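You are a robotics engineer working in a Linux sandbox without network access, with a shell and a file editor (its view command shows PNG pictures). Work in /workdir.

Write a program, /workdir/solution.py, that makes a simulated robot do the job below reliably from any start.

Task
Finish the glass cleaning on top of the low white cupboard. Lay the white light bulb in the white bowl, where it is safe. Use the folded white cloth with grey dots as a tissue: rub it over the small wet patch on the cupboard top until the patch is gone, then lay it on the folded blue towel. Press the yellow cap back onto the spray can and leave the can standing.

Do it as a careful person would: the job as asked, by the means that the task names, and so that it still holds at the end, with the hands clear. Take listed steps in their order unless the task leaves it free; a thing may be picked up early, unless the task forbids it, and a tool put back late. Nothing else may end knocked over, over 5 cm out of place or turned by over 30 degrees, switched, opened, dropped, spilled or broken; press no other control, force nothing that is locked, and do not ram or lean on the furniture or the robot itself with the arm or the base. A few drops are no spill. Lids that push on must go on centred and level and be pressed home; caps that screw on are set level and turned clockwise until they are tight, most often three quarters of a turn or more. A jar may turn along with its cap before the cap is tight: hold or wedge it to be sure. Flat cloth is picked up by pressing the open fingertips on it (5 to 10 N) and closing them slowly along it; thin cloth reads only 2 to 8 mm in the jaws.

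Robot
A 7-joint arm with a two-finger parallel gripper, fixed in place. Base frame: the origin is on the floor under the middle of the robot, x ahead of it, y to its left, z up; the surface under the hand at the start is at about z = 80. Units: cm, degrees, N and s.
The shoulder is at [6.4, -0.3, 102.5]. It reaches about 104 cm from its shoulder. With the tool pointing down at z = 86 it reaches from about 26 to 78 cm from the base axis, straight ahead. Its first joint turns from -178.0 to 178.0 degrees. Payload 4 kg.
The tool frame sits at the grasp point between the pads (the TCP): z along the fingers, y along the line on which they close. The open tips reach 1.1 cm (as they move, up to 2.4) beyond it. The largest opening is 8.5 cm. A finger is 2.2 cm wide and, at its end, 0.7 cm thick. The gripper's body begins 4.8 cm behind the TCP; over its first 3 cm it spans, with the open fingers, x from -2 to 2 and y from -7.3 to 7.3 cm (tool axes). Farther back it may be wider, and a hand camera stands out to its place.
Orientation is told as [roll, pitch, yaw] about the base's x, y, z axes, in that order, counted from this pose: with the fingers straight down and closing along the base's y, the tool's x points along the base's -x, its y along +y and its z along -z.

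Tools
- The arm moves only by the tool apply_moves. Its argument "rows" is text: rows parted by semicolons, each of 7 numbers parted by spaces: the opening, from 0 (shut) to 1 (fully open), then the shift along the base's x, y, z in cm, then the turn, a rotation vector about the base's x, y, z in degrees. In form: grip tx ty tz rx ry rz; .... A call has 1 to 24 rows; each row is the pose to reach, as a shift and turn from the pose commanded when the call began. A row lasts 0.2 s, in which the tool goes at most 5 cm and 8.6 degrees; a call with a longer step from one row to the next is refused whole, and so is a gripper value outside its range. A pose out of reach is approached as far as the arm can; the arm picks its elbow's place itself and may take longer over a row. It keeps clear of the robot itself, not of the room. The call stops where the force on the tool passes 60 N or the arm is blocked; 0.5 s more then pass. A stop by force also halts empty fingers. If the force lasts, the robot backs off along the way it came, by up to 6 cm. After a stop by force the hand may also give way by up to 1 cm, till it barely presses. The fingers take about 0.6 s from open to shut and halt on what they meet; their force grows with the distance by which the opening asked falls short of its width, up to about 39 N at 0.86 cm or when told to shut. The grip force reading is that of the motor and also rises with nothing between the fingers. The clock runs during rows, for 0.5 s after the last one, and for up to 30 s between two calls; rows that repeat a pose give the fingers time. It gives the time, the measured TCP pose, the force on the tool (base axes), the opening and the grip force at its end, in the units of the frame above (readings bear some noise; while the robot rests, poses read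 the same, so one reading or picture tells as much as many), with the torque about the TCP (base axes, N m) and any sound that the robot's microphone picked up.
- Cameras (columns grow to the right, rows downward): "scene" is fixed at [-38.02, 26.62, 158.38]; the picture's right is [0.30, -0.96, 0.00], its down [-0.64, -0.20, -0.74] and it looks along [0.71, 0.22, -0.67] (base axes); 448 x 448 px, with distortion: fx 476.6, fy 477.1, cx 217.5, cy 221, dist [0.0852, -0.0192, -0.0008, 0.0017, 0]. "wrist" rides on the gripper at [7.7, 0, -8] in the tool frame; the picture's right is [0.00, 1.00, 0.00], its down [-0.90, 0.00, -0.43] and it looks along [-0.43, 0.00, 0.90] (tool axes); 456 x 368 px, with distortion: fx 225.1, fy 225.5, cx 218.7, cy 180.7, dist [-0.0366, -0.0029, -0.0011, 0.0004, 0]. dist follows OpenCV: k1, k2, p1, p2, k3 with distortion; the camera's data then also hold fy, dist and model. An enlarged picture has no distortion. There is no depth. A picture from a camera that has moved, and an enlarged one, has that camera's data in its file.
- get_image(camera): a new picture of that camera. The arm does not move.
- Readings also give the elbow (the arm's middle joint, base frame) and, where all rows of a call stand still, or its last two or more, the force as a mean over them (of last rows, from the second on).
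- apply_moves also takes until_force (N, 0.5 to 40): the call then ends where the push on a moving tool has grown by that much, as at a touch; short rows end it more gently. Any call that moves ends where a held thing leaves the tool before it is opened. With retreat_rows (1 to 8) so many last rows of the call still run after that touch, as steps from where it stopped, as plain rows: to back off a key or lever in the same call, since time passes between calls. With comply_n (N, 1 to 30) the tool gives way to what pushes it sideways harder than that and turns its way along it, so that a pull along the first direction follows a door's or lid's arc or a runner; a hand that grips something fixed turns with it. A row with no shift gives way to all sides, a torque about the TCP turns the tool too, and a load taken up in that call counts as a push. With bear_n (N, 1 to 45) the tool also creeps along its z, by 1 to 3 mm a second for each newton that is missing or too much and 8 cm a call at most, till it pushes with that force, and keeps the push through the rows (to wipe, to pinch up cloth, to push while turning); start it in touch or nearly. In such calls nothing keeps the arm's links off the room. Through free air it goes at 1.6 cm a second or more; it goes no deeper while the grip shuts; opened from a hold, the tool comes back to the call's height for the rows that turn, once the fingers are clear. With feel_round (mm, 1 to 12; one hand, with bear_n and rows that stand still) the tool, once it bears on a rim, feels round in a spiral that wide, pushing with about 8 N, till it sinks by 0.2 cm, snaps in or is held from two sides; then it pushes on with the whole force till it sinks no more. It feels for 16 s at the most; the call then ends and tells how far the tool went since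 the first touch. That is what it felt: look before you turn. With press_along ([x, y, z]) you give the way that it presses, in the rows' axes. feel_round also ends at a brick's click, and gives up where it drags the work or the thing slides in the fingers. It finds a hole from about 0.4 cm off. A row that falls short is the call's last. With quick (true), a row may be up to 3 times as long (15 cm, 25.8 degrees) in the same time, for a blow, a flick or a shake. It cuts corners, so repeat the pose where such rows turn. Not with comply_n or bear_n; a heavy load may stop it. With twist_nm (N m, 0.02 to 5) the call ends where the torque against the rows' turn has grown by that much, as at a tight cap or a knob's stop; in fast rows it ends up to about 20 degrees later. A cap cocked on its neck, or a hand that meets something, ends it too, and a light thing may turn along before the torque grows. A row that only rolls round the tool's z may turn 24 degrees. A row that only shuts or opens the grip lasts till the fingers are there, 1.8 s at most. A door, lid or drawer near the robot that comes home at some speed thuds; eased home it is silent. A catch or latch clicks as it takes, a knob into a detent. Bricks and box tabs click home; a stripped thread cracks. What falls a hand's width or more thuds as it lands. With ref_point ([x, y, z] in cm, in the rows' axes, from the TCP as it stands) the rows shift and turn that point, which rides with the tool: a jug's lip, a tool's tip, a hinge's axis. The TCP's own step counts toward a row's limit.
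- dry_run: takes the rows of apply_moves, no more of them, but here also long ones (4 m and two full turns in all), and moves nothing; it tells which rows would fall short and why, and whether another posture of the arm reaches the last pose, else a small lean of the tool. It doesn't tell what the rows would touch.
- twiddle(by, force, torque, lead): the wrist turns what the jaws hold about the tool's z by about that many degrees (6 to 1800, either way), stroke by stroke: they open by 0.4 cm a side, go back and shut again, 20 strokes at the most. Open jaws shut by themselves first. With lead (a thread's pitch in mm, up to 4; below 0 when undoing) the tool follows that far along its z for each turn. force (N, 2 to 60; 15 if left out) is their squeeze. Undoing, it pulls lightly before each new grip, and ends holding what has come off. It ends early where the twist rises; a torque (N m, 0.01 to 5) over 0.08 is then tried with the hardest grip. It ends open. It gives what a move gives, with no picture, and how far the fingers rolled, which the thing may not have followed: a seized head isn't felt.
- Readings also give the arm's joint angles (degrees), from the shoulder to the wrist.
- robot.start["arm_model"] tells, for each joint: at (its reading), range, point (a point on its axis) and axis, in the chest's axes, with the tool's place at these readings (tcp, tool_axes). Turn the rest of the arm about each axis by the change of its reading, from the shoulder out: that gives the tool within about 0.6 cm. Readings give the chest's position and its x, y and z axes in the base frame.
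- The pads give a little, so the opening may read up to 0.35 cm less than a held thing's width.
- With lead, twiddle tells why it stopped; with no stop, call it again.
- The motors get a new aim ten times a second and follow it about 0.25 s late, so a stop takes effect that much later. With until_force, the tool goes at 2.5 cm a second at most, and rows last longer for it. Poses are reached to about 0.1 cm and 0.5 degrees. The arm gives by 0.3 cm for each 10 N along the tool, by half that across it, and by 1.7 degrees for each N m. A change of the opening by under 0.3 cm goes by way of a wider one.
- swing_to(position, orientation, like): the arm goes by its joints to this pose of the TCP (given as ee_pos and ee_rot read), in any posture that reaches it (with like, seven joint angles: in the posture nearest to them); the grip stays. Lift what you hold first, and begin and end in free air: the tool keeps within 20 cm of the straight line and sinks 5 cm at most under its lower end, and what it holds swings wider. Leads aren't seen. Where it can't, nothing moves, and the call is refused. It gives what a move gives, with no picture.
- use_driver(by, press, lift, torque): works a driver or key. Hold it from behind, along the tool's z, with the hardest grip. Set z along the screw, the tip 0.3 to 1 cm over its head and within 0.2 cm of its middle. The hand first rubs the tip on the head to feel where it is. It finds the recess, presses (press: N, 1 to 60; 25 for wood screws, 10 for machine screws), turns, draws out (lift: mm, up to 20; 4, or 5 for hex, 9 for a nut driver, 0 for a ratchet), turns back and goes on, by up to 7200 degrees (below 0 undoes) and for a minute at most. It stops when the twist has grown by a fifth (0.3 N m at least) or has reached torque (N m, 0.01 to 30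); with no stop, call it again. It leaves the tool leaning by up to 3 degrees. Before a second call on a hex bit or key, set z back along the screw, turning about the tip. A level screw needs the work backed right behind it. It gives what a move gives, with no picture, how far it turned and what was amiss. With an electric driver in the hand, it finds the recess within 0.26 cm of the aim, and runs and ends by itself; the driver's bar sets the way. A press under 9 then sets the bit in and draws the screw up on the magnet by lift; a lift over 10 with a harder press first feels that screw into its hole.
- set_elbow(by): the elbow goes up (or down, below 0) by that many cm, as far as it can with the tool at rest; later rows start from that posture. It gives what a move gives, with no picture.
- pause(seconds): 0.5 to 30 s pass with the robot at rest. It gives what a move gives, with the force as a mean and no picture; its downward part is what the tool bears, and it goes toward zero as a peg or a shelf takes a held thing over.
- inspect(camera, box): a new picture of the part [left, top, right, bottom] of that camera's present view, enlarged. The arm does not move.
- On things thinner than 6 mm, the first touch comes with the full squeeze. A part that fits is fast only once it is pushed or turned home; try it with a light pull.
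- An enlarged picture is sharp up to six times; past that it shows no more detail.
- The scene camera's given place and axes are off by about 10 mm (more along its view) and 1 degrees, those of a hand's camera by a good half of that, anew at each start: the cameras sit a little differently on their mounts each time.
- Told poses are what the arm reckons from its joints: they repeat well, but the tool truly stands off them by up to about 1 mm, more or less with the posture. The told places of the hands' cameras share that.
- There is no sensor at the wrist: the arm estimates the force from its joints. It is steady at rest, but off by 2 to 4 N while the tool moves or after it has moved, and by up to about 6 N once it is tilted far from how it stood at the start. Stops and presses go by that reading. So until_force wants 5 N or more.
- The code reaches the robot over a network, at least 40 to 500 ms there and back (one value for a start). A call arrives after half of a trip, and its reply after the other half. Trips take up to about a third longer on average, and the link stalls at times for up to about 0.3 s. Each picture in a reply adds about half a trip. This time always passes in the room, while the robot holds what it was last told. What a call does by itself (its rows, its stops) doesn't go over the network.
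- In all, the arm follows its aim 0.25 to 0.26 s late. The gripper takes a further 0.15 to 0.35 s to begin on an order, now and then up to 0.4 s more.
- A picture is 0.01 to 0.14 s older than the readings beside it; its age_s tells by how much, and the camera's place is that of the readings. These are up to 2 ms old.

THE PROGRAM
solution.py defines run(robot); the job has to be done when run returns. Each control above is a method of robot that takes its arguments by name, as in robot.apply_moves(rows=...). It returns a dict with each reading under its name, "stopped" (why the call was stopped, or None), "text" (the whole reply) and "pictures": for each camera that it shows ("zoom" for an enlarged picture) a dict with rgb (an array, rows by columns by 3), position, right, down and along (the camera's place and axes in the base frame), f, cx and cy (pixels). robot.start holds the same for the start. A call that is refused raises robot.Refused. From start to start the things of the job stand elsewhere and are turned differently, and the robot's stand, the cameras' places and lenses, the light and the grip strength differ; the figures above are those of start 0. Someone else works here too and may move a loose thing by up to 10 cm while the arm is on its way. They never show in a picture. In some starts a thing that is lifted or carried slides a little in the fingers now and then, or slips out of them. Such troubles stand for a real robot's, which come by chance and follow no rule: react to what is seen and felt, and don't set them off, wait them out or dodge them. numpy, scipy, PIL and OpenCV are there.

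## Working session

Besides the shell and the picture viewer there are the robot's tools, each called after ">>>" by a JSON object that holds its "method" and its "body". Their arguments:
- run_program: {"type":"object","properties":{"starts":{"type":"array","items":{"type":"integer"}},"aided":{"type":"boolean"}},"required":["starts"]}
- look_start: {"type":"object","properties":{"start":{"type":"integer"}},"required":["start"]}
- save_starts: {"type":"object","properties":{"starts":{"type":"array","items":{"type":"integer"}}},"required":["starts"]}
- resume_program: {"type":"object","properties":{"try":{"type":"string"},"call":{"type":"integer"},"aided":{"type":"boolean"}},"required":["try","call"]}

Start 0 reads:
clock: 0.0
ee_pos: [24.59, 28.53, 116.69]
ee_rot: [0.0, 0.0, 0.0]
wrist_force: [0.0, 0.0, 0.0]
moment: [0.0, 0.0, 0.0]
gripper_width: 8.53
grip_force: 0.1
joint angles: [56.1, 3.8, -0.7, 80.4, 0.0, 95.8, 123.3]
elbow: [8.0, 2.0, 144.5]
chest position: [0.01, -0.01, 102.47]
chest axes: [[1.0, 0.0002, 0.0], [-0.0002, 1.0, 0.0], [0.0, 0.0, 1.0]]
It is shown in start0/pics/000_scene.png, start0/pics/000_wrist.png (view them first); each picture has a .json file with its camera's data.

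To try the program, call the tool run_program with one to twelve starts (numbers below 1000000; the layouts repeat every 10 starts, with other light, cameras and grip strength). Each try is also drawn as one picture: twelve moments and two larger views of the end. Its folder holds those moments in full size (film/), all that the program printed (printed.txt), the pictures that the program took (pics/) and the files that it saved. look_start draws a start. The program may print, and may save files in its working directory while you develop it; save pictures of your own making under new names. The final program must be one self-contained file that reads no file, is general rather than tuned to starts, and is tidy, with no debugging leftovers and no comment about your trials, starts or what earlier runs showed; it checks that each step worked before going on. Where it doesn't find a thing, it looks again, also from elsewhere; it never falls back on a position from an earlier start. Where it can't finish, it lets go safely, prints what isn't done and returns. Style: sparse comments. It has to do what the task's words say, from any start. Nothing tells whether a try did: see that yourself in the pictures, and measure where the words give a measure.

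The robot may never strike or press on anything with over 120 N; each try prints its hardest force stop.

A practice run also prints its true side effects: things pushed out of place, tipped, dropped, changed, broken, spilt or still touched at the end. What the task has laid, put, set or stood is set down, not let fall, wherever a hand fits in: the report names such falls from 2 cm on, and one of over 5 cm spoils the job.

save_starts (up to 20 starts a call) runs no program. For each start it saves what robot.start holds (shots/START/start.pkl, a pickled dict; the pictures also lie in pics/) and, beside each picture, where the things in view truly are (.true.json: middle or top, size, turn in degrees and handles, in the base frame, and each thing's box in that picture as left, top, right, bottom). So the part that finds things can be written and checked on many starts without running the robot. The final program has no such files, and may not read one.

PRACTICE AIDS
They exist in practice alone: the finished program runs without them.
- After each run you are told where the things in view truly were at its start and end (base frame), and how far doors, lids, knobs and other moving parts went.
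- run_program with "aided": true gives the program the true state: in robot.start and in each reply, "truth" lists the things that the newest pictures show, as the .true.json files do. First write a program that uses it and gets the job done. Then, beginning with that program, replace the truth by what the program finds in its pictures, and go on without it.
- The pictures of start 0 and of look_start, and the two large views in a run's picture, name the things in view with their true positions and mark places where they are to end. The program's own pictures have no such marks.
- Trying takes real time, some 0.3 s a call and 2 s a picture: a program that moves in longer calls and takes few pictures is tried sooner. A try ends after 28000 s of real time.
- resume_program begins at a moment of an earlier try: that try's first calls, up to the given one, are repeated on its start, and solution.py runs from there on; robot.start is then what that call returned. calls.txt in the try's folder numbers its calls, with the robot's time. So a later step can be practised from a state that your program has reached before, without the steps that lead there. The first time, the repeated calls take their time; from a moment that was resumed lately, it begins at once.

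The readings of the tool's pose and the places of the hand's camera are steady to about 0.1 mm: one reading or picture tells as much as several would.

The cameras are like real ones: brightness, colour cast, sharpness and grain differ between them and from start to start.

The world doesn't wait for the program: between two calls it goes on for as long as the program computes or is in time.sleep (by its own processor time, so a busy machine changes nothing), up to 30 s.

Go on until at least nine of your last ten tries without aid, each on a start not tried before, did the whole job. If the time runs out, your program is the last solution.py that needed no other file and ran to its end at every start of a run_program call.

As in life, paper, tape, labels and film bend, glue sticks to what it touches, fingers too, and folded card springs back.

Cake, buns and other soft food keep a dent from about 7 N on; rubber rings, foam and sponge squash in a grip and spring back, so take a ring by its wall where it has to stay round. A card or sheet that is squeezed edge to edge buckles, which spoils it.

```bash
cd /workdir; ls -laR . | head -50; cat start0/pics/*.json; nproc; python3 -c "import cv2, numpy, scipy, sys; print(cv2.__version__, numpy.__version__, scipy.__version__, sys.version)"
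```

```text
.:
total 16
drwxr-xr-x  4 agent agent 4096 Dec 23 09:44 .
drwxr-xr-x 22 root  root  4096 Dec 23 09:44 ..
drwxr-xr-x  2 agent agent 4096 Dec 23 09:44 pics
drwxr-xr-x  3 agent agent 4096 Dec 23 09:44 start0

./pics:
total 8
drwxr-xr-x 2 agent agent 4096 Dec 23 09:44 .
drwxr-xr-x 4 agent agent 4096 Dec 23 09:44 ..

./start0:
total 12
drwxr-xr-x 3 agent agent 4096 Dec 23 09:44 .
drwxr-xr-x 4 agent agent 4096 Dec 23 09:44 ..
drwxr-xr-x 2 agent agent 4096 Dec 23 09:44 pics

./start0/pics:
total 528
drwxr-xr-x 2 agent agent   4096 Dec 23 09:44 .
drwxr-xr-x 3 agent agent   4096 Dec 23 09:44 ..
-rw-r--r-- 1 agent agent    275 Jan  1  1970 000_scene.json
-rw-r--r-- 1 agent agent 261380 Jan  1  1970 000_scene.png
-rw-r--r-- 1 agent agent    272 Jan  1  1970 000_wrist.json
-rw-r--r-- 1 agent agent 260569 Jan  1  1970 000_wrist.png
{"position": [-38.02, 26.62, 158.38], "right": [0.296, -0.9552, 0.0], "down": [-0.6403, -0.1984, -0.7421], "along": [0.7088, 0.2196, -0.6703], "f": 476.6, "cx": 217.5, "cy": 221.0, "fy": 477.1, "dist": [0.0852, -0.0192, -0.0008, 0.0017, 0], "model": "radial", "age_s": 0.098}{"position": [16.96, 28.54, 124.71], "right": [0.0007, 1.0, 0.0014], "down": [0.9016, -0.0011, 0.4326], "along": [0.4326, 0.001, -0.9016], "f": 225.1, "cx": 218.7, "cy": 180.7, "fy": 225.5, "dist": [-0.0366, -0.0029, -0.0011, 0.0004, 0], "model": "radial", "age_s": 0.089}2
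4.12.0 2.3.5 1.16.1 3.13.15 (main, Aug  5 2026, 12:25:43) [GCC 15.3.0]
```

View /workdir/start0/pics/000_scene.png

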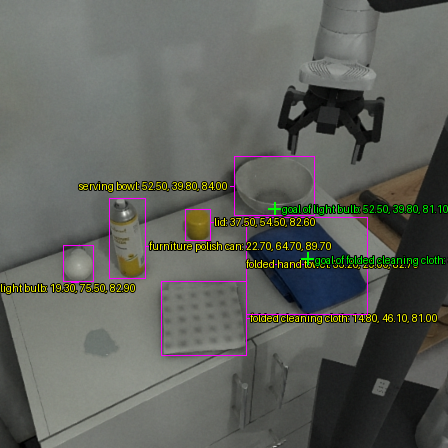

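View /workdir/start0/pics/000_wrist.png

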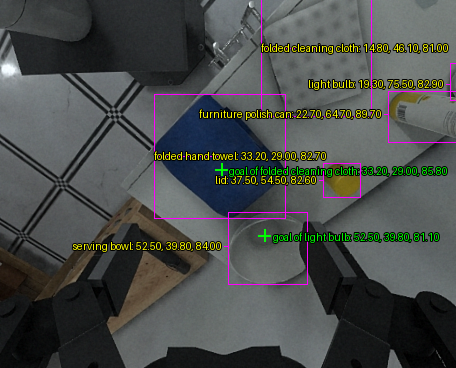

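>>> {"method": "save_starts", "body": {"starts": [0,1,2,3,4,5,6,7,8,9,10,11,12,13,14,15,16,17,18,19]}}

```text
shots/0: start.pkl, pics/000_scene.true.json, pics/000_wrist.true.json
shots/1: start.pkl, pics/000_scene.true.json, pics/000_wrist.true.json
shots/2: start.pkl, pics/000_scene.true.json, pics/000_wrist.true.json
shots/3: start.pkl, pics/000_scene.true.json, pics/000_wrist.true.json
shots/4: start.pkl, pics/000_scene.true.json, pics/000_wrist.true.json
shots/5: start.pkl, pics/000_scene.true.json, pics/000_wrist.true.json
shots/6: start.pkl, pics/000_scene.true.json, pics/000_wrist.true.json
shots/7: start.pkl, pics/000_scene.true.json, pics/000_wrist.true.json
shots/8: start.pkl, pics/000_scene.true.json, pics/000_wrist.true.json
shots/9: start.pkl, pics/000_scene.true.json, pics/000_wrist.true.json
shots/10: start.pkl, pics/000_scene.true.json, pics/000_wrist.true.json
shots/11: start.pkl, pics/000_scene.true.json, pics/000_wrist.true.json
shots/12: start.pkl, pics/000_scene.true.json, pics/000_wrist.true.json
shots/13: start.pkl, pics/000_scene.true.json, pics/000_wrist.true.json
shots/14: start.pkl, pics/000_scene.true.json, pics/000_wrist.true.json
shots/15: start.pkl, pics/000_scene.true.json, pics/000_wrist.true.json
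shots/16: start.pkl, pics/000_scene.true.json, pics/000_wrist.true.json
shots/17: start.pkl, pics/000_scene.true.json, pics/000_wrist.true.json
shots/18: start.pkl, pics/000_scene.true.json, pics/000_wrist.true.json
shots/19: start.pkl, pics/000_scene.true.json, pics/000_wrist.true.json
```

```bash
cd /workdir; ls -R shots/0; cat shots/0/pics/000_scene.true.json; echo; cat shots/0/pics/000_wrist.true.json; echo; python3 -c "
import pickle
d=pickle.load(open('shots/0/start.pkl','rb'))
for k,v in d.items():
    if k=='pictures':
        for c,p in v.items():
            print(c,{a:(b if a!='rgb' else b.shape) for a,b in p.items()})
    else: print(k,repr(v))
"
```

```text
shots/0:
pics
start.pkl

shots/0/pics:
000_scene.json
000_scene.png
000_scene.true.json
000_wrist.json
000_wrist.png
000_wrist.true.json
{"time_s": 0.0, "things": [{"name": "light bulb", "centre": [19.3, 75.5, 82.9], "size": [10.5, 5.8, 5.8], "yaw": -150.0, "tilt": 0, "foot_top_z": [80.0, 85.8], "box": [63, 245, 93, 281]}, {"name": "serving bowl", "centre": [52.5, 39.8, 84.0], "size": [19.0, 18.7, 8.0], "yaw": -135.0, "tilt": 0, "foot_top_z": [80.0, 88.0], "box": [234, 156, 314, 215]}, {"name": "folded cleaning cloth", "centre": [14.8, 46.1, 81.0], "size": [16.1, 16.8, 2.0], "yaw": 112.0, "tilt": 0, "foot_top_z": [79.9, 82.1], "box": [161, 281, 246, 355]}, {"name": "folded hand towel", "centre": [33.2, 29.0, 82.7], "size": [23.8, 17.6, 5.5], "yaw": -135.0, "tilt": 0, "foot_top_z": [79.0, 86.3], "box": [246, 217, 367, 314]}, {"name": "furniture polish can", "centre": [22.7, 64.7, 89.7], "size": [5.7, 5.7, 19.5], "yaw": -100.0, "tilt": 0, "foot_top_z": [80.0, 99.5], "box": [109, 198, 145, 278]}, {"name": "lid", "centre": [37.5, 54.5, 82.6], "size": [5.7, 5.7, 5.2], "yaw": -135.0, "tilt": 0, "foot_top_z":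 [80.0, 85.2], "box": [185, 209, 210, 240]}]}
{"time_s": 0.0, "things": [{"name": "light bulb", "centre": [19.3, 75.5, 82.9], "size": [10.5, 5.8, 5.8], "yaw": -150.0, "tilt": 0, "foot_top_z": [80.0, 85.8], "box": [450, 63, 468, 100]}, {"name": "serving bowl", "centre": [52.5, 39.8, 84.0], "size": [19.0, 18.7, 8.0], "yaw": -135.0, "tilt": 0, "foot_top_z": [80.0, 88.0], "box": [228, 212, 307, 284]}, {"name": "folded cleaning cloth", "centre": [14.8, 46.1, 81.0], "size": [16.1, 16.8, 2.0], "yaw": 112.0, "tilt": 0, "foot_top_z": [79.9, 82.1], "box": [261, -15, 371, 116]}, {"name": "folded hand towel", "centre": [33.2, 29.0, 82.7], "size": [23.8, 17.6, 5.5], "yaw": -135.0, "tilt": 0, "foot_top_z": [79.0, 86.3], "box": [154, 94, 285, 218]}, {"name": "furniture polish can", "centre": [22.7, 64.7, 89.7], "size": [5.7, 5.7, 19.5], "yaw": -100.0, "tilt": 0, "foot_top_z": [80.0, 99.5], "box": [388, 91, 469, 142]}, {"name": "lid", "centre": [37.5, 54.5, 82.6], "size": [5.7, 5.7, 5.2], "yaw": -135.0, "tilt": 0, "foot_top_z": [80.0, 85.2], "box": [323, 163, 360, 197]}]}
stopped None
text 'clock: 0.0\nee_pos: [24.59, 28.53, 116.69]\nee_rot: [0.0, 0.0, 0.0]\nwrist_force: [0.0, 0.0, 0.0]\nmoment: [0.0, 0.0, 0.0]\ngripper_width: 8.53\ngrip_force: 0.1\njoint angles: [56.1, 3.8, -0.7, 80.4, 0.0, 95.8, 123.3]\nelbow: [8.0, 2.0, 144.5]\nchest position: [0.01, -0.01, 102.47]\nchest axes: [[1.0, 0.0002, 0.0], [-0.0002, 1.0, 0.0], [0.0, 0.0, 1.0]]'
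clock 0.0
ee_pos [24.59, 28.53, 116.69]
ee_rot [0.0, 0.0, 0.0]
wrist_force [0.0, 0.0, 0.0]
moment [0.0, 0.0, 0.0]
gripper_width 8.53
grip_force 0.1
joint angles [56.1, 3.8, -0.7, 80.4, 0.0, 95.8, 123.3]
elbow [8.0, 2.0, 144.5]
chest position [0.01, -0.01, 102.47]
chest axes [[1.0, 0.0002, 0.0], [-0.0002, 1.0, 0.0], [0.0, 0.0, 1.0]]
scene {'position': array([-38.02,  26.62, 158.38]), 'right': array([ 0.296 , -0.9552,  0.    ]), 'down': array([-0.6403, -0.1984, -0.7421]), 'along': array([ 0.7088,  0.2196, -0.6703]), 'f': 476.6, 'cx': 217.5, 'cy': 221.0, 'fy': 477.1, 'dist': array([ 0.0852, -0.0192, -0.0008,  0.0017,  0.    ]), 'model': 'radial', 'age_s': 0.098, 'rgb': (448, 448, 3)}
wrist {'position': array([ 16.96,  28.54, 124.71]), 'right': array([7.0e-04, 1.0e+00, 1.4e-03]), 'down': array([ 0.9016, -0.0011,  0.4326]), 'along': array([ 0.4326,  0.001 , -0.9016]), 'f': 225.1, 'cx': 218.7, 'cy': 180.7, 'fy': 225.5, 'dist': array([-0.0366, -0.0029, -0.0011,  0.0004,  0.    ]), 'model': 'radial', 'age_s': 0.089, 'rgb': (368, 456, 3)}
arm_model {'at': [56.06, 3.79, -0.67, 80.42, 0.04, 95.77, 123.26], 'range': [[-175.0, 175.0], [-126.0, 126.0], [-175.0, 175.0], [2.0, 145.0], [-175.0, 175.0], [-117.0, 117.0], [-175.0, 175.0]], 'point': [[6.0, 0.0, -12.84], [6.45, -0.3, 0.0], [7.75, 0.5, 20.99], [7.99, 2.0, 41.98], [18.84, 19.69, 44.09], [24.61, 28.51, 45.16], [24.6, 28.52, 28.41]], 'axis': [[0.0, 0.0, 1.0], [-0.8296, 0.5583, 0.0], [-0.0369, -0.0548, -0.9978], [-0.8361, 0.5486, 0.0008], [-0.5459, -0.8318, -0.1009], [-0.836, 0.5487, 0.0], [-0.0002, -0.0004, 1.0]], 'slides': [False, False, False, False, False, False, False], 'tcp': [24.6, 28.53, 14.21], 'tool_axes': [[-1.0, 0.0003, -0.0002], [0.0003, 1.0, 0.0004], [0.0002, 0.0004, -1.0]]}
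```

```bash
cd /workdir; mkdir -p tmp; cat > tmp/mont.py <<'E'
import pickle, numpy as np, cv2,sys
def mont(ims,cols):
    h=max(i.shape[0] for i in ims); w=max(i.shape[1] for i in ims)
    rows=(len(ims)+cols-1)//cols
    M=np.zeros((rows*h,cols*w,3),np.uint8)
    for k,i in enumerate(ims):
        M[(k//cols)*h:(k//cols)*h+i.shape[0],(k%cols)*w:(k%cols)*w+i.shape[1]]=i
    return M
if __name__=='__main__':
  for cam in ['scene','wrist']:
    for a in (0,10):
        ims=[]
        for s in range(a,a+10):
            d=pickle.load(open(f'shots/{s}/start.pkl','rb'))
            im=np.ascontiguousarray(d['pictures'][cam]['rgb'][:,:,::-1])
            cv2.putText(im,str(s),(5,20),0,0.7,(0,0,255),2)
            ims.append(im)
        cv2.imwrite(f'tmp/m_{cam}_{a}.png',mont(ims,4))
E
python3 tmp/mont.py
```

```text
(no output)
```

View /workdir/tmp/m_scene_0.png

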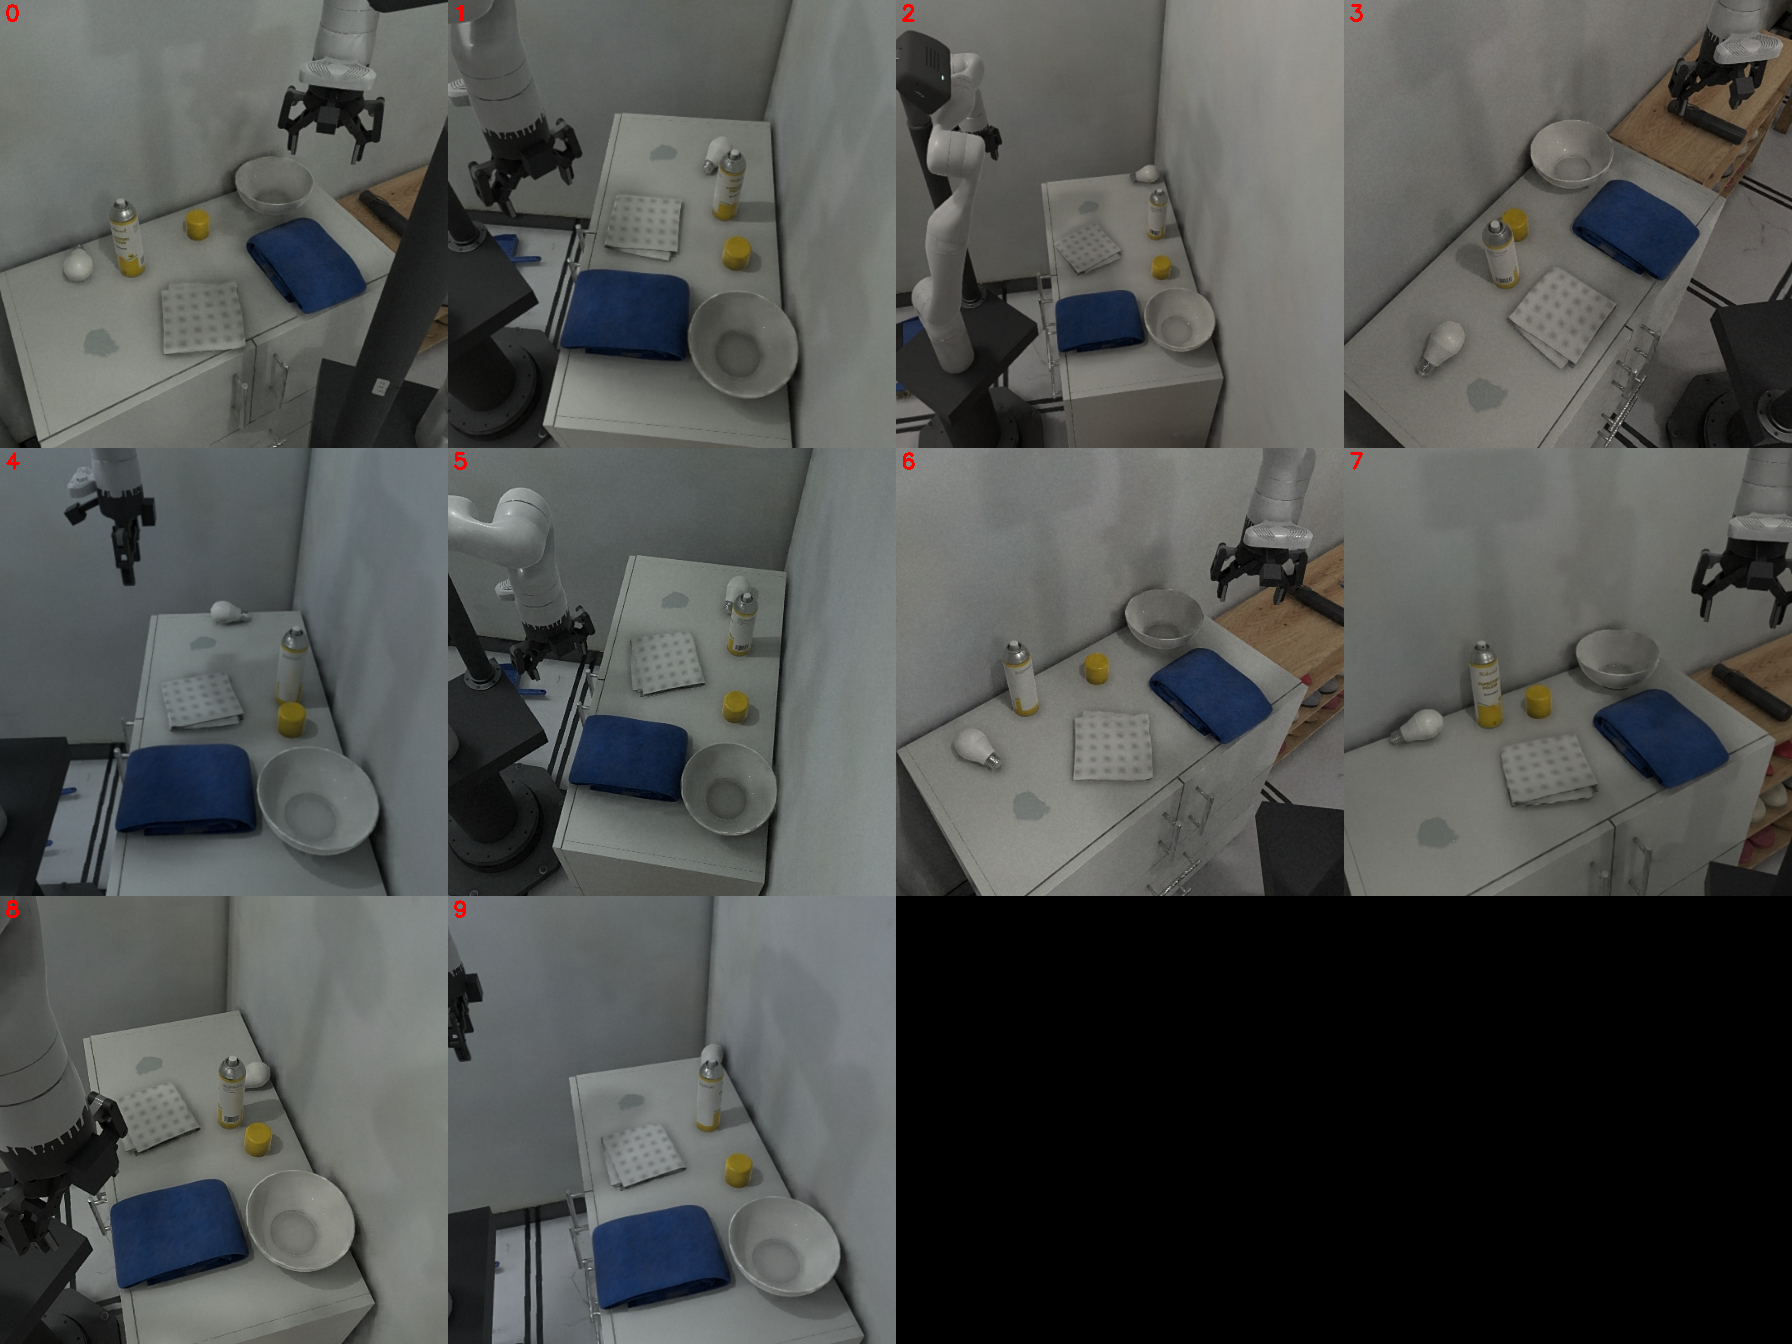

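View /workdir/tmp/m_wrist_0.png

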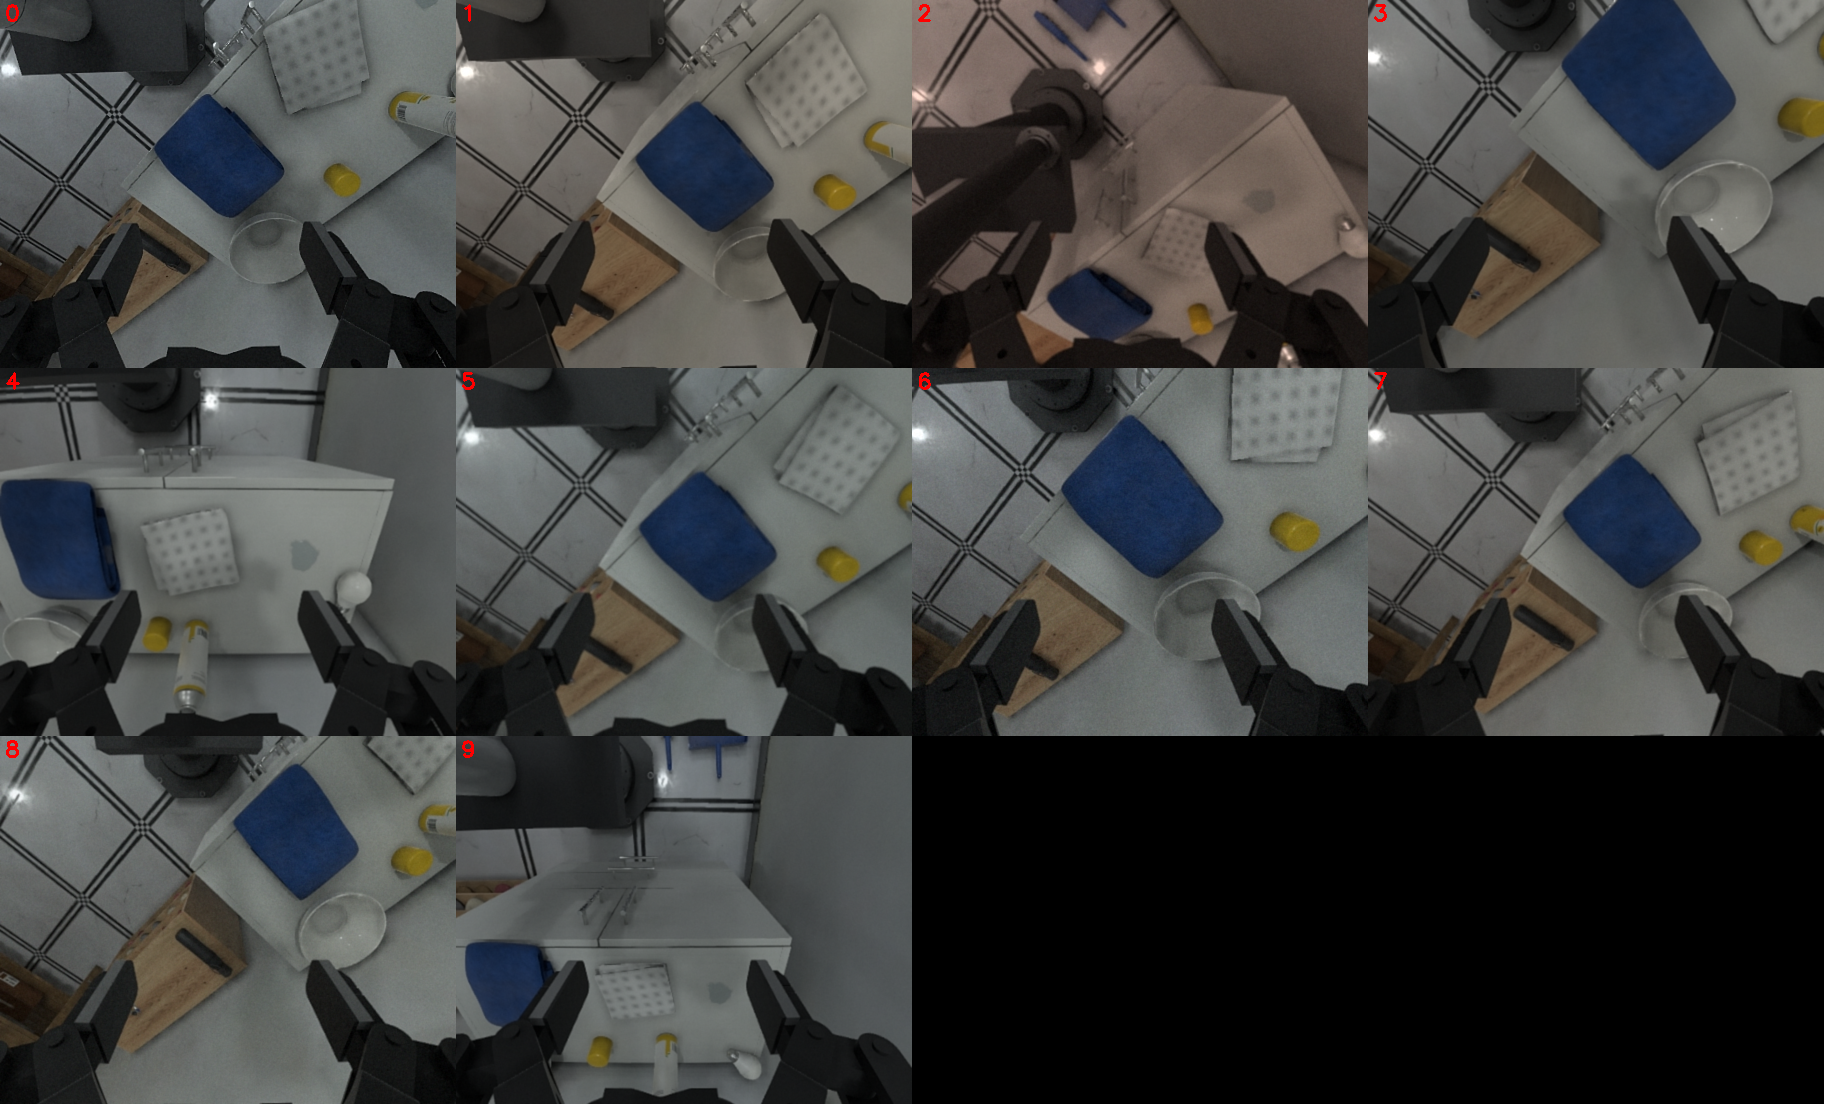

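```bash
cd /workdir; python3 -c "
import pickle,json
for s in range(20):
    d=pickle.load(open(f'shots/{s}/start.pkl','rb'))
    print(s,d['ee_pos'],d['ee_rot'],d['joint angles'],d['chest position'],d['pictures']['scene']['position'],d['pictures']['scene']['f'],d['pictures']['wrist']['f'])
    t=json.load(open(f'shots/{s}/pics/000_scene.true.json'))
    if s<12:
      for x in t['things']: print('    ',x['name'],x['centre'],x['size'],x['yaw'],x['tilt'],x['foot_top_z'])
"
```

```text
0 [24.59, 28.53, 116.69] [0.0, 0.0, 0.0] [56.1, 3.8, -0.7, 80.4, 0.0, 95.8, 123.3] [0.01, -0.01, 102.47] [-38.02  26.62 158.38] 476.6 225.1
     light bulb [19.3, 75.5, 82.9] [10.5, 5.8, 5.8] -150.0 0 [80.0, 85.8]
     serving bowl [52.5, 39.8, 84.0] [19.0, 18.7, 8.0] -135.0 0 [80.0, 88.0]
     folded cleaning cloth [14.8, 46.1, 81.0] [16.1, 16.8, 2.0] 112.0 0 [79.9, 82.1]
     folded hand towel [33.2, 29.0, 82.7] [23.8, 17.6, 5.5] -135.0 0 [79.0, 86.3]
     furniture polish can [22.7, 64.7, 89.7] [5.7, 5.7, 19.5] -100.0 0 [80.0, 99.5]
     lid [37.5, 54.5, 82.6] [5.7, 5.7, 5.2] -135.0 0 [80.0, 85.2]
1 [26.73, 26.49, 113.72] [0.0, 0.0, -0.1] [51.5, 3.0, -0.3, 86.8, 0.0, 90.2, 128.1] [0.0, 0.01, 102.5] [ 69.91  14.01 166.67] 459.7 225.1
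     light bulb [17.7, 74.2, 82.9] [10.5, 5.8, 5.8] 103.0 0 [80.0, 85.8]
     serving bowl [56.1, 43.4, 84.0] [19.0, 18.7, 8.0] -135.0 0 [80.0, 88.0]
     folded cleaning cloth [22.0, 48.3, 81.0] [16.1, 16.8, 2.0] 43.0 0 [79.9, 82.1]
     folded hand towel [36.8, 32.5, 82.7] [23.8, 17.6, 5.5] -135.0 0 [79.0, 86.3]
     furniture polish can [30.3, 65.2, 89.7] [5.7, 5.7, 19.5] 79.0 0 [80.0, 99.5]
2 [-11.6, 35.79, 110.59] [-0.1, 0.0, 0.0] [75.7, 19.9, -58.1, 80.9, 16.7, 88.4, 47.3] [-0.01, -0.01, 102.49] [ 91.24 -43.37 224.78] 604.6 225.1
     light bulb [10.8, 84.4, 82.9] [10.5, 5.8, 5.8] 39.0 0 [80.0, 85.8]
     serving bowl [52.5, 39.8, 84.0] [19.0, 18.7, 8.0] -135.0 0 [80.0, 88.0]
     folded cleaning cloth [14.7, 48.2, 81.0] [16.1, 16.8, 2.0] 69.0 0 [79.9, 82.1]
     folded hand towel [33.2, 29.0, 82.7] [23.8, 17.6, 5.5] -135.0 0 [79.0, 86.3]
     furniture polish can [27.7, 66.5, 89.7] [5.7, 5.7, 19.5] -104.0 0 [80.0, 99.5]
3 [38.24, 25.54, 110.6] [0.0, 0.0, 0.0] [35.5, 13.5, -3.6, 79.9, 0.9, 86.6, 140.9] [0.02, -0.01, 102.49] [-22.51  60.05 169.34] 481.7 225.1
     light bulb [12.1, 77.4, 82.9] [10.5, 5.8, 5.8] -47.0 0 [80.0, 85.8]
     serving bowl [52.5, 46.9, 84.0] [19.0, 18.7, 8.0] -135.0 0 [80.0, 88.0]
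     folded cleaning cloth [16.3, 54.5, 81.0] [16.1, 16.8, 2.0] -135.0 0 [79.9, 82.1]
     folded hand towel [33.2, 36.1, 82.7] [23.8, 17.6, 5.5] -135.0 0 [79.0, 86.3]
     furniture polish can [26.4, 64.5, 89.7] [5.7, 5.7, 19.5] 141.0 0 [80.0, 99.5]
4 [34.65, 30.24, 110.56] [0.0, 0.0, 0.0] [47.5, 14.1, 1.4, 79.1, -0.3, 86.8, 133.9] [-0.0, -0.0, 102.46] [ 49.42 -46.95 151.24] 451.3 225.1
     light bulb [54.3, 56.9, 82.9] [10.5, 5.8, 5.8] -180.0 0 [80.0, 85.8]
     serving bowl [65.3, -4.0, 84.0] [19.0, 18.7, 8.0] 180.0 0 [80.0, 88.0]
     folded cleaning cloth [46.4, 24.9, 81.0] [16.1, 16.8, 2.0] 11.0 0 [79.9, 82.1]
     folded hand towel [44.0, 2.0, 82.7] [23.8, 17.6, 5.5] 180.0 0 [79.0, 86.3]
     furniture polish can [65.7, 25.4, 89.7] [5.7, 5.7, 19.5] 102.0 0 [80.0, 99.5]
     lid [65.0, 17.0, 82.6] [5.7, 5.7, 5.2] 180.0 0 [80.0, 85.2]
5 [27.26, 25.92, 112.73] [0.0, 0.0, 0.0] [49.8, 2.9, -0.5, 88.6, 0.0, 88.5, 129.6] [-0.02, -0.0, 102.47] [ 85.27   8.23 199.77] 604.6 225.1
     light bulb [16.0, 78.3, 82.9] [10.5, 5.8, 5.8] 115.0 0 [80.0, 85.8]
     serving bowl [56.1, 43.4, 84.0] [19.0, 18.7, 8.0] -135.0 0 [80.0, 88.0]
     folded cleaning cloth [21.1, 52.8, 81.0] [16.1, 16.8, 2.0] -26.0 0 [79.9, 82.1]
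     folded hand towel [36.8, 32.5, 82.7] [23.8, 17.6, 5.5] -135.0 0 [79.0, 86.3]
     furniture polish can [27.6, 70.2, 89.7] [5.7, 5.7, 19.5] -60.0 0 [80.0, 99.5]
6 [34.96, 29.86, 110.62] [0.1, 0.0, 0.1] [45.6, 14.0, -0.1, 79.2, 0.0, 86.8, 134.4] [-0.0, 0.0, 102.48] [-32.58  47.29 163.08] 476.2 225.1
     light bulb [16.5, 78.2, 82.9] [10.5, 5.8, 5.8] 62.0 0 [80.0, 85.8]
     serving bowl [56.1, 43.4, 84.0] [19.0, 18.7, 8.0] -135.0 0 [80.0, 88.0]
     folded cleaning cloth [22.1, 52.3, 81.0] [16.1, 16.8, 2.0] 96.0 0 [79.9, 82.1]
     folded hand towel [36.8, 32.5, 82.7] [23.8, 17.6, 5.5] -135.0 0 [79.0, 86.3]
     furniture polish can [30.2, 72.3, 89.7] [5.7, 5.7, 19.5] 78.0 0 [80.0, 99.5]
     lid [41.0, 58.0, 82.6] [5.7, 5.7, 5.2] -135.0 0 [80.0, 85.2]
7 [29.51, 23.31, 113.79] [0.0, 0.0, 0.0] [44.6, 2.3, 0.0, 87.3, 0.0, 90.4, 135.5] [-0.02, -0.01, 102.46] [-41.05  32.42 151.67] 505.5 225.1
     light bulb [27.5, 79.6, 82.9] [10.5, 5.8, 5.8] -57.0 0 [80.0, 85.8]
     serving bowl [56.1, 43.4, 84.0] [19.0, 18.7, 8.0] -135.0 0 [80.0, 88.0]
     folded cleaning cloth [24.1, 51.8, 81.0] [16.1, 16.8, 2.0] -63.0 0 [79.9, 82.1]
     folded hand towel [36.8, 32.5, 82.7] [23.8, 17.6, 5.5] -135.0 0 [79.0, 86.3]
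     furniture polish can [35.7, 67.3, 89.7] [5.7, 5.7, 19.5] -48.0 0 [80.0, 99.5]
8 [35.49, 12.44, 122.57] [0.0, 0.0, 0.0] [17.3, 2.7, -5.8, 70.7, 0.3, 106.6, 157.1] [-0.0, -0.0, 102.48] [ 57.05  -0.21 163.99] 474.9 225.1
     light bulb [27.6, 69.1, 82.9] [10.5, 5.8, 5.8] 50.0 0 [80.0, 85.8]
     serving bowl [52.5, 39.8, 84.0] [19.0, 18.7, 8.0] -135.0 0 [80.0, 88.0]
     folded cleaning cloth [13.7, 49.5, 81.0] [16.1, 16.8, 2.0] -35.0 0 [79.9, 82.1]
     folded hand towel [33.2, 29.0, 82.7] [23.8, 17.6, 5.5] -135.0 0 [79.0, 86.3]
     furniture polish can [28.9, 57.9, 89.7] [5.7, 5.7, 19.5] -87.0 0 [80.0, 99.5]
9 [20.84, 31.34, 110.62] [0.0, 0.0, 0.0] [64.5, 4.6, 0.0, 90.7, 0.0, 84.7, 115.5] [-0.01, -0.01, 102.49] [ 38.81 -52.04 163.58] 485.7 225.1
     light bulb [75.1, 50.2, 82.9] [10.5, 5.8, 5.8] 56.0 0 [80.0, 85.8]
     serving bowl [70.3, -9.0, 84.0] [19.0, 18.7, 8.0] 180.0 0 [80.0, 88.0]
     folded cleaning cloth [50.6, 23.0, 81.0] [16.1, 16.8, 2.0] -83.0 0 [79.9, 82.1]
     folded hand towel [49.0, -3.0, 82.7] [23.8, 17.6, 5.5] 180.0 0 [79.0, 86.3]
     furniture polish can [68.5, 29.4, 89.7] [5.7, 5.7, 19.5] 79.0 0 [80.0, 99.5]
10 [42.18, 18.22, 110.57] [0.0, 0.1, -0.1] [-3.3, 16.8, -41.4, 80.0, 11.0, 87.4, 142.4] [0.0, -0.02, 102.5] [-28.74  50.11 169.4 ] 503.7 225.1
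     light bulb [19.3, 75.5, 82.9] [10.5, 5.8, 5.8] -150.0 0 [80.0, 85.8]
     serving bowl [52.5, 39.8, 84.0] [19.0, 18.7, 8.0] -135.0 0 [80.0, 88.0]
     folded cleaning cloth [14.8, 46.1, 81.0] [16.1, 16.8, 2.0] 112.0 0 [79.9, 82.1]
     folded hand towel [33.2, 29.0, 82.7] [23.8, 17.6, 5.5] -135.0 0 [79.0, 86.3]
     furniture polish can [22.7, 64.7, 89.7] [5.7, 5.7, 19.5] -100.0 0 [80.0, 99.5]
11 [18.69, 32.68, 120.54] [0.1, -0.2, 0.0] [66.3, 6.1, -2.8, 70.8, 0.5, 103.0, 111.0] [-0.0, 0.01, 102.51] [-42.91  35.45 144.29] 474.6 225.1
     light bulb [17.7, 74.2, 82.9] [10.5, 5.8, 5.8] 103.0 0 [80.0, 85.8]
     serving bowl [56.1, 43.4, 84.0] [19.0, 18.7, 8.0] -135.0 0 [80.0, 88.0]
     folded cleaning cloth [22.0, 48.3, 81.0] [16.1, 16.8, 2.0] 43.0 0 [79.9, 82.1]
     folded hand towel [36.8, 32.5, 82.7] [23.8, 17.6, 5.5] -135.0 0 [79.0, 86.3]
     furniture polish can [30.3, 65.2, 89.7] [5.7, 5.7, 19.5] 79.0 0 [80.0, 99.5]
12 [-3.71, 37.44, 110.64] [0.1, 0.0, 0.0] [85.5, 11.4, -23.7, 83.6, 4.6, 85.9, 70.9] [-0.01, -0.01, 102.48] [ 38.31  -4.35 174.9 ] 424.0 225.1
13 [-3.62, 37.45, 113.22] [0.0, 0.0, 0.0] [86.2, 11.2, -23.0, 79.1, 4.4, 90.5, 71.2] [0.0, 0.02, 102.49] [ 52.18  -6.77 155.61] 446.9 225.1
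14 [19.75, 32.03, 120.94] [0.0, 0.0, -0.1] [71.6, 5.8, 5.9, 70.3, -0.6, 103.9, 114.1] [-0.0, -0.0, 102.48] [ 41.44 -51.64 144.39] 477.8 225.1
15 [11.26, 35.93, 113.29] [0.1, 0.0, 0.1] [81.4, 6.5, -0.1, 83.5, 0.0, 89.8, 98.6] [0.01, -0.01, 102.48] [ 68.2   -4.63 154.54] 455.5 225.1
16 [23.28, 29.51, 110.66] [0.0, -0.1, 0.2] [58.9, 3.9, -0.6, 91.3, 0.2, 84.8, 120.6] [-0.01, 0.0, 102.49] [ 75.81  -6.27 146.92] 470.6 225.1
17 [16.92, 33.6, 114.73] [0.0, 0.0, 0.0] [71.1, 5.4, -0.7, 82.3, 0.1, 92.4, 108.2] [0.02, -0.0, 102.47] [ 60.04  -5.47 165.35] 500.1 225.1
18 [39.03, 24.29, 113.78] [0.0, 0.0, 0.0] [30.5, 13.5, -7.6, 74.3, 1.7, 92.4, 142.2] [0.0, 0.0, 102.49] [-49.11  21.31 187.38] 604.6 225.1
19 [44.11, -13.12, 113.75] [0.0, -0.1, 0.0] [-1.1, 12.3, 23.9, 76.5, -5.0, 92.1, -155.7] [0.0, 0.0, 102.49] [ 67.3  -54.3  157.16] 481.4 225.1
```

```bash
cd /workdir; cat > solution.py <<'E'
import numpy as np, cv2, time
from scipy.spatial.transform import Rotation as Rot

def run(robot):
    st = robot.start
    print([k for k in st], [m for m in dir(robot) if not m.startswith('_')])
    print(st.get('truth'))
    r = robot.apply_moves(rows="1 0 2 2 0 0 5; 1 0 4 4 0 0 10")
    print(r['text']); print({k: (v if k not in ('pictures','text') else None) for k, v in r.items()}, list(r['pictures']))
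    r = robot.dry_run(rows="1 -10 50 -30 0 0 45; 1 -10 60 -30 0 0 45")
    print(r['text']); print([k for k in r])
    r = robot.inspect(camera='scene', box=[40, 180, 190, 330])
    print(r['text']); print({a: (b if a != 'rgb' else b.shape) for a, b in r['pictures']['zoom'].items()})
    r = robot.inspect(camera='scene', box=[0, 0, 448, 448])
    print({a: (b if a != 'rgb' else b.shape) for a, b in r['pictures']['zoom'].items()})
    r = robot.swing_to(position=[20, 60, 112], orientation=[0, 0, 45])
    print(r['text'])
    r = robot.get_image(camera='wrist')
    print(r['text'])
    r = robot.inspect(camera='wrist', box=[0, 0, 456, 368])
    print({a: (b if a != 'rgb' else b.shape) for a, b in r['pictures']['zoom'].items()})
    r = robot.inspect(camera='wrist', box=[150, 50, 350, 250])
    print({a: (b if a != 'rgb' else b.shape) for a, b in r['pictures']['zoom'].items()})
    r = robot.inspect(camera='wrist', box=[150, 50, 350, 150])
    print({a: (b if a != 'rgb' else b.shape) for a, b in r['pictures']['zoom'].items()})
    r = robot.apply_moves(rows="0 0 0 0 0 0 0")
    print(r['text'])
    r = robot.get_image(camera='wrist')
E
```

```text
(no output)
```

>>> {"method": "run_program", "body": {"starts": [0], "aided": true}}

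```text
start 0: the program crashed; ended at 1 s after 5 calls; force stops 0; side effects: none; picture: runs/002_start0/film.png
truly, at the start (base frame, cm): light bulb middle [19.3, 75.5, 82.9], turned -150.0 degrees; serving bowl middle [52.5, 39.8, 84.0], turned -135.0 degrees; folded cleaning cloth middle [14.8, 46.1, 81.0], turned 112.0 degrees; folded hand towel middle [33.2, 29.0, 82.7], turned -135.0 degrees; furniture polish can middle [22.7, 64.7, 89.7], turned -100.0 degrees; lid middle [37.5, 54.5, 82.6], turned -135.0 degrees
truly, at the end (base frame, cm): light bulb middle [19.3, 75.5, 82.9], turned -150.0 degrees; serving bowl middle [52.5, 39.8, 84.0], turned -135.0 degrees; folded cleaning cloth middle [14.8, 46.1, 81.0], turned 112.0 degrees; folded hand towel middle [33.2, 29.0, 82.7], turned -135.0 degrees; furniture polish can middle [22.7, 64.7, 89.7], turned -100.0 degrees
 -0.3, 10.2], 'wrist_force': [-2.2, -1.1, -0.3], 'moment': [0.25, -0.42, 0.19], 'gripper_width': 8.53, 'grip_force': 0.1, 'joint angles': [58.0, 9.6, -3.1, 66.4, 0.9, 104.0, 129.3], 'elbow': [10.09, 5.58, 143.98], "joints allow a turn about the tool's z of": [310.0, -50.0], 'chest position': [0.01, -0.02, 102.47], 'chest axes': [[1.0, 0.0, 0.0], [0.0, 1.0, 0.0], [0.0, 0.0, 1.0]], 'truth': [{'name': 'light bulb', 'centre': [19.3, 75.5, 82.9], 'size': [10.5, 5.8, 5.8], 'yaw': -150.0, 'tilt': 0, 'foot_top_z': [80.0, 85.8]}, {'name': 'serving bowl', 'centre': [52.5, 39.8, 84.0], 'size': [19.0, 18.7, 8.0], 'yaw': -135.0, 'tilt': 0, 'foot_top_z': [80.0, 88.0]}, {'name': 'folded cleaning cloth', 'centre': [14.8, 46.1, 81.0], 'size': [16.1, 16.8, 2.0], 'yaw': 112.0, 'tilt': 0, 'foot_top_z': [79.9, 82.1]}, {'name': 'folded hand towel', 'centre': [33.2, 29.0, 82.7], 'size':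 [23.8, 17.6, 5.5], 'yaw': -135.0, 'tilt': 0, 'foot_top_z': [79.0, 86.3]}, {'name': 'furniture polish can', 'centre': [22.7, 64.7, 89.7], 'size': [5.7, 5.7, 19.5], 'yaw': -100.0, 'tilt': 0, 'foot_top_z': [80.0, 99.5]}], 'pictures': None} []
would fall short: row 1, 2 (row 1: joint 4 at its end (1 is at the shoulder); short by 18.5 cm and 14.0 degrees; no clear posture reaches the last pose from here)
['stopped', 'text', 'would fall short', 'truth', 'pictures']
3.00 times; it has an f, cx and cy of its own
{'position': array([-38.02,  26.62, 158.38]), 'right': array([ 0.296 , -0.9552,  0.    ]), 'down': array([-0.6403, -0.1984, -0.7421]), 'along': array([ 0.7088,  0.2196, -0.6703]), 'f': 1429.4, 'cx': 528.7, 'cy': 122.7, 'age_s': 0.088, 'rgb': (448, 448, 3)}
{'position': array([-38.02,  26.62, 158.38]), 'right': array([ 0.296 , -0.9552,  0.    ]), 'down': array([-0.6403, -0.1984, -0.7421]), 'along': array([ 0.7088,  0.2196, -0.6703]), 'f': 485.0, 'cx': 218.1, 'cy': 220.8, 'age_s': 0.098, 'rgb': (448, 448, 3)}
Traceback (most recent call last):
  File "solution.py", line 16, in run
    r = robot.swing_to(position=[20, 60, 112], orientation=[0, 0, 45])
Refused: it found no way there; nothing moved
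```

```bash
cd /workdir; ls -R runs/002_start0 | head -40; head -c 2500 runs/002_start0/printed.txt; cat runs/002_start0/calls.txt
```

```text
runs/002_start0:
calls.txt
film
film.png
pics
printed.txt
solution.py

runs/002_start0/film:
00_0s.png
01_0s.png
02_0s.png
03_0s.png
04_0s.png
05_0s.png
06_1s.png
07_1s.png
08_1s.png
09_1s.png
10_1s.png
11_1s.png

runs/002_start0/pics:
000_scene.json
000_scene.png
000_wrist.json
000_wrist.png
003_zoom.json
003_zoom.png
004_zoom.json
004_zoom.png
['stopped', 'text', 'clock', 'ee_pos', 'ee_rot', 'wrist_force', 'moment', 'gripper_width', 'grip_force', 'joint angles', 'elbow', 'chest position', 'chest axes', 'truth', 'pictures', 'arm_model'] ['Refused', 'start']
[{'name': 'light bulb', 'centre': [19.3, 75.5, 82.9], 'size': [10.5, 5.8, 5.8], 'yaw': -150.0, 'tilt': 0, 'foot_top_z': [80.0, 85.8]}, {'name': 'serving bowl', 'centre': [52.5, 39.8, 84.0], 'size': [19.0, 18.7, 8.0], 'yaw': -135.0, 'tilt': 0, 'foot_top_z': [80.0, 88.0]}, {'name': 'folded cleaning cloth', 'centre': [14.8, 46.1, 81.0], 'size': [16.1, 16.8, 2.0], 'yaw': 112.0, 'tilt': 0, 'foot_top_z': [79.9, 82.1]}, {'name': 'folded hand towel', 'centre': [33.2, 29.0, 82.7], 'size': [23.8, 17.6, 5.5], 'yaw': -135.0, 'tilt': 0, 'foot_top_z': [79.0, 86.3]}, {'name': 'furniture polish can', 'centre': [22.7, 64.7, 89.7], 'size': [5.7, 5.7, 19.5], 'yaw': -100.0, 'tilt': 0, 'foot_top_z': [80.0, 99.5]}, {'name': 'lid', 'centre': [37.5, 54.5, 82.6], 'size': [5.7, 5.7, 5.2], 'yaw': -135.0, 'tilt': 0, 'foot_top_z': [80.0, 85.2]}]
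clock: 1.0
ee_pos: [24.56, 32.51, 120.69]
ee_rot: [-0.2, -0.3, 10.2]
wrist_force: [-2.2, -1.1, -0.3]
moment: [0.25, -0.42, 0.19]
gripper_width: 8.53
grip_force: 0.1
joint angles: [58.0, 9.6, -3.1, 66.4, 0.9, 104.0, 129.3]
elbow: [10.09, 5.58, 143.98]
joints allow a turn about the tool's z of: [310.0, -50.0]
chest position: [0.01, -0.02, 102.47]
chest axes: [[1.0, 0.0, 0.0], [0.0, 1.0, 0.0], [0.0, 0.0, 1.0]]
{'stopped': None, 'text': None, 'clock': 1.0, 'ee_pos': [24.56, 32.51, 120.69], 'ee_rot': [-0.2, -0.3, 10.2], 'wrist_force': [-2.2, -1.1, -0.3], 'moment': [0.25, -0.42, 0.19], 'gripper_width': 8.53, 'grip_force': 0.1, 'joint angles': [58.0, 9.6, -3.1, 66.4, 0.9, 104.0, 129.3], 'elbow': [10.09, 5.58, 143.98], "joints allow a turn about the tool's z of": [310.0, -50.0], 'chest position': [0.01, -0.02, 102.47], 'chest axes': [[1.0, 0.0, 0.0], [0.0, 1.0, 0.0], [0.0, 0.0, 1.0]], 'truth': [{'name': 'light bulb', 'centre': [19.3, 75.5, 82.9], 'size': [10.5, 5.8, 5.8], 'yaw': -150.0, 'tilt': 0, 'foot_top_z': [80.0, 85.8]}, {'name': 'serving bowl', 'centre': [52.5, 39.8, 84.0], 'size': [19.0, 18.7, 8.0], 'yaw': -135.0, 'tilt': 0, 'foot_top_z': [80.0, 88.0]}, {'name': 'folded cleaning cloth', 'centre': [14.8, 46.1, 81.0], 'size': [16.1, 16.8, 2.0], 'yaw': 112.0, 'tilt': 0, 'foot_top_z': [79.9, 82.1]}, {'name': 'folded hand towel', 'centre': [33.2, 29.0, 82.7], 'size': [23.8, 17.6, 5.5], 'yaw': -135.0, 'tilt': 0, 'foot_top_z': [79.0, 86.31 1.0 s apply_moves
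2 1.0 s dry_run
3 1.1 s inspect
4 1.2 s inspect
```

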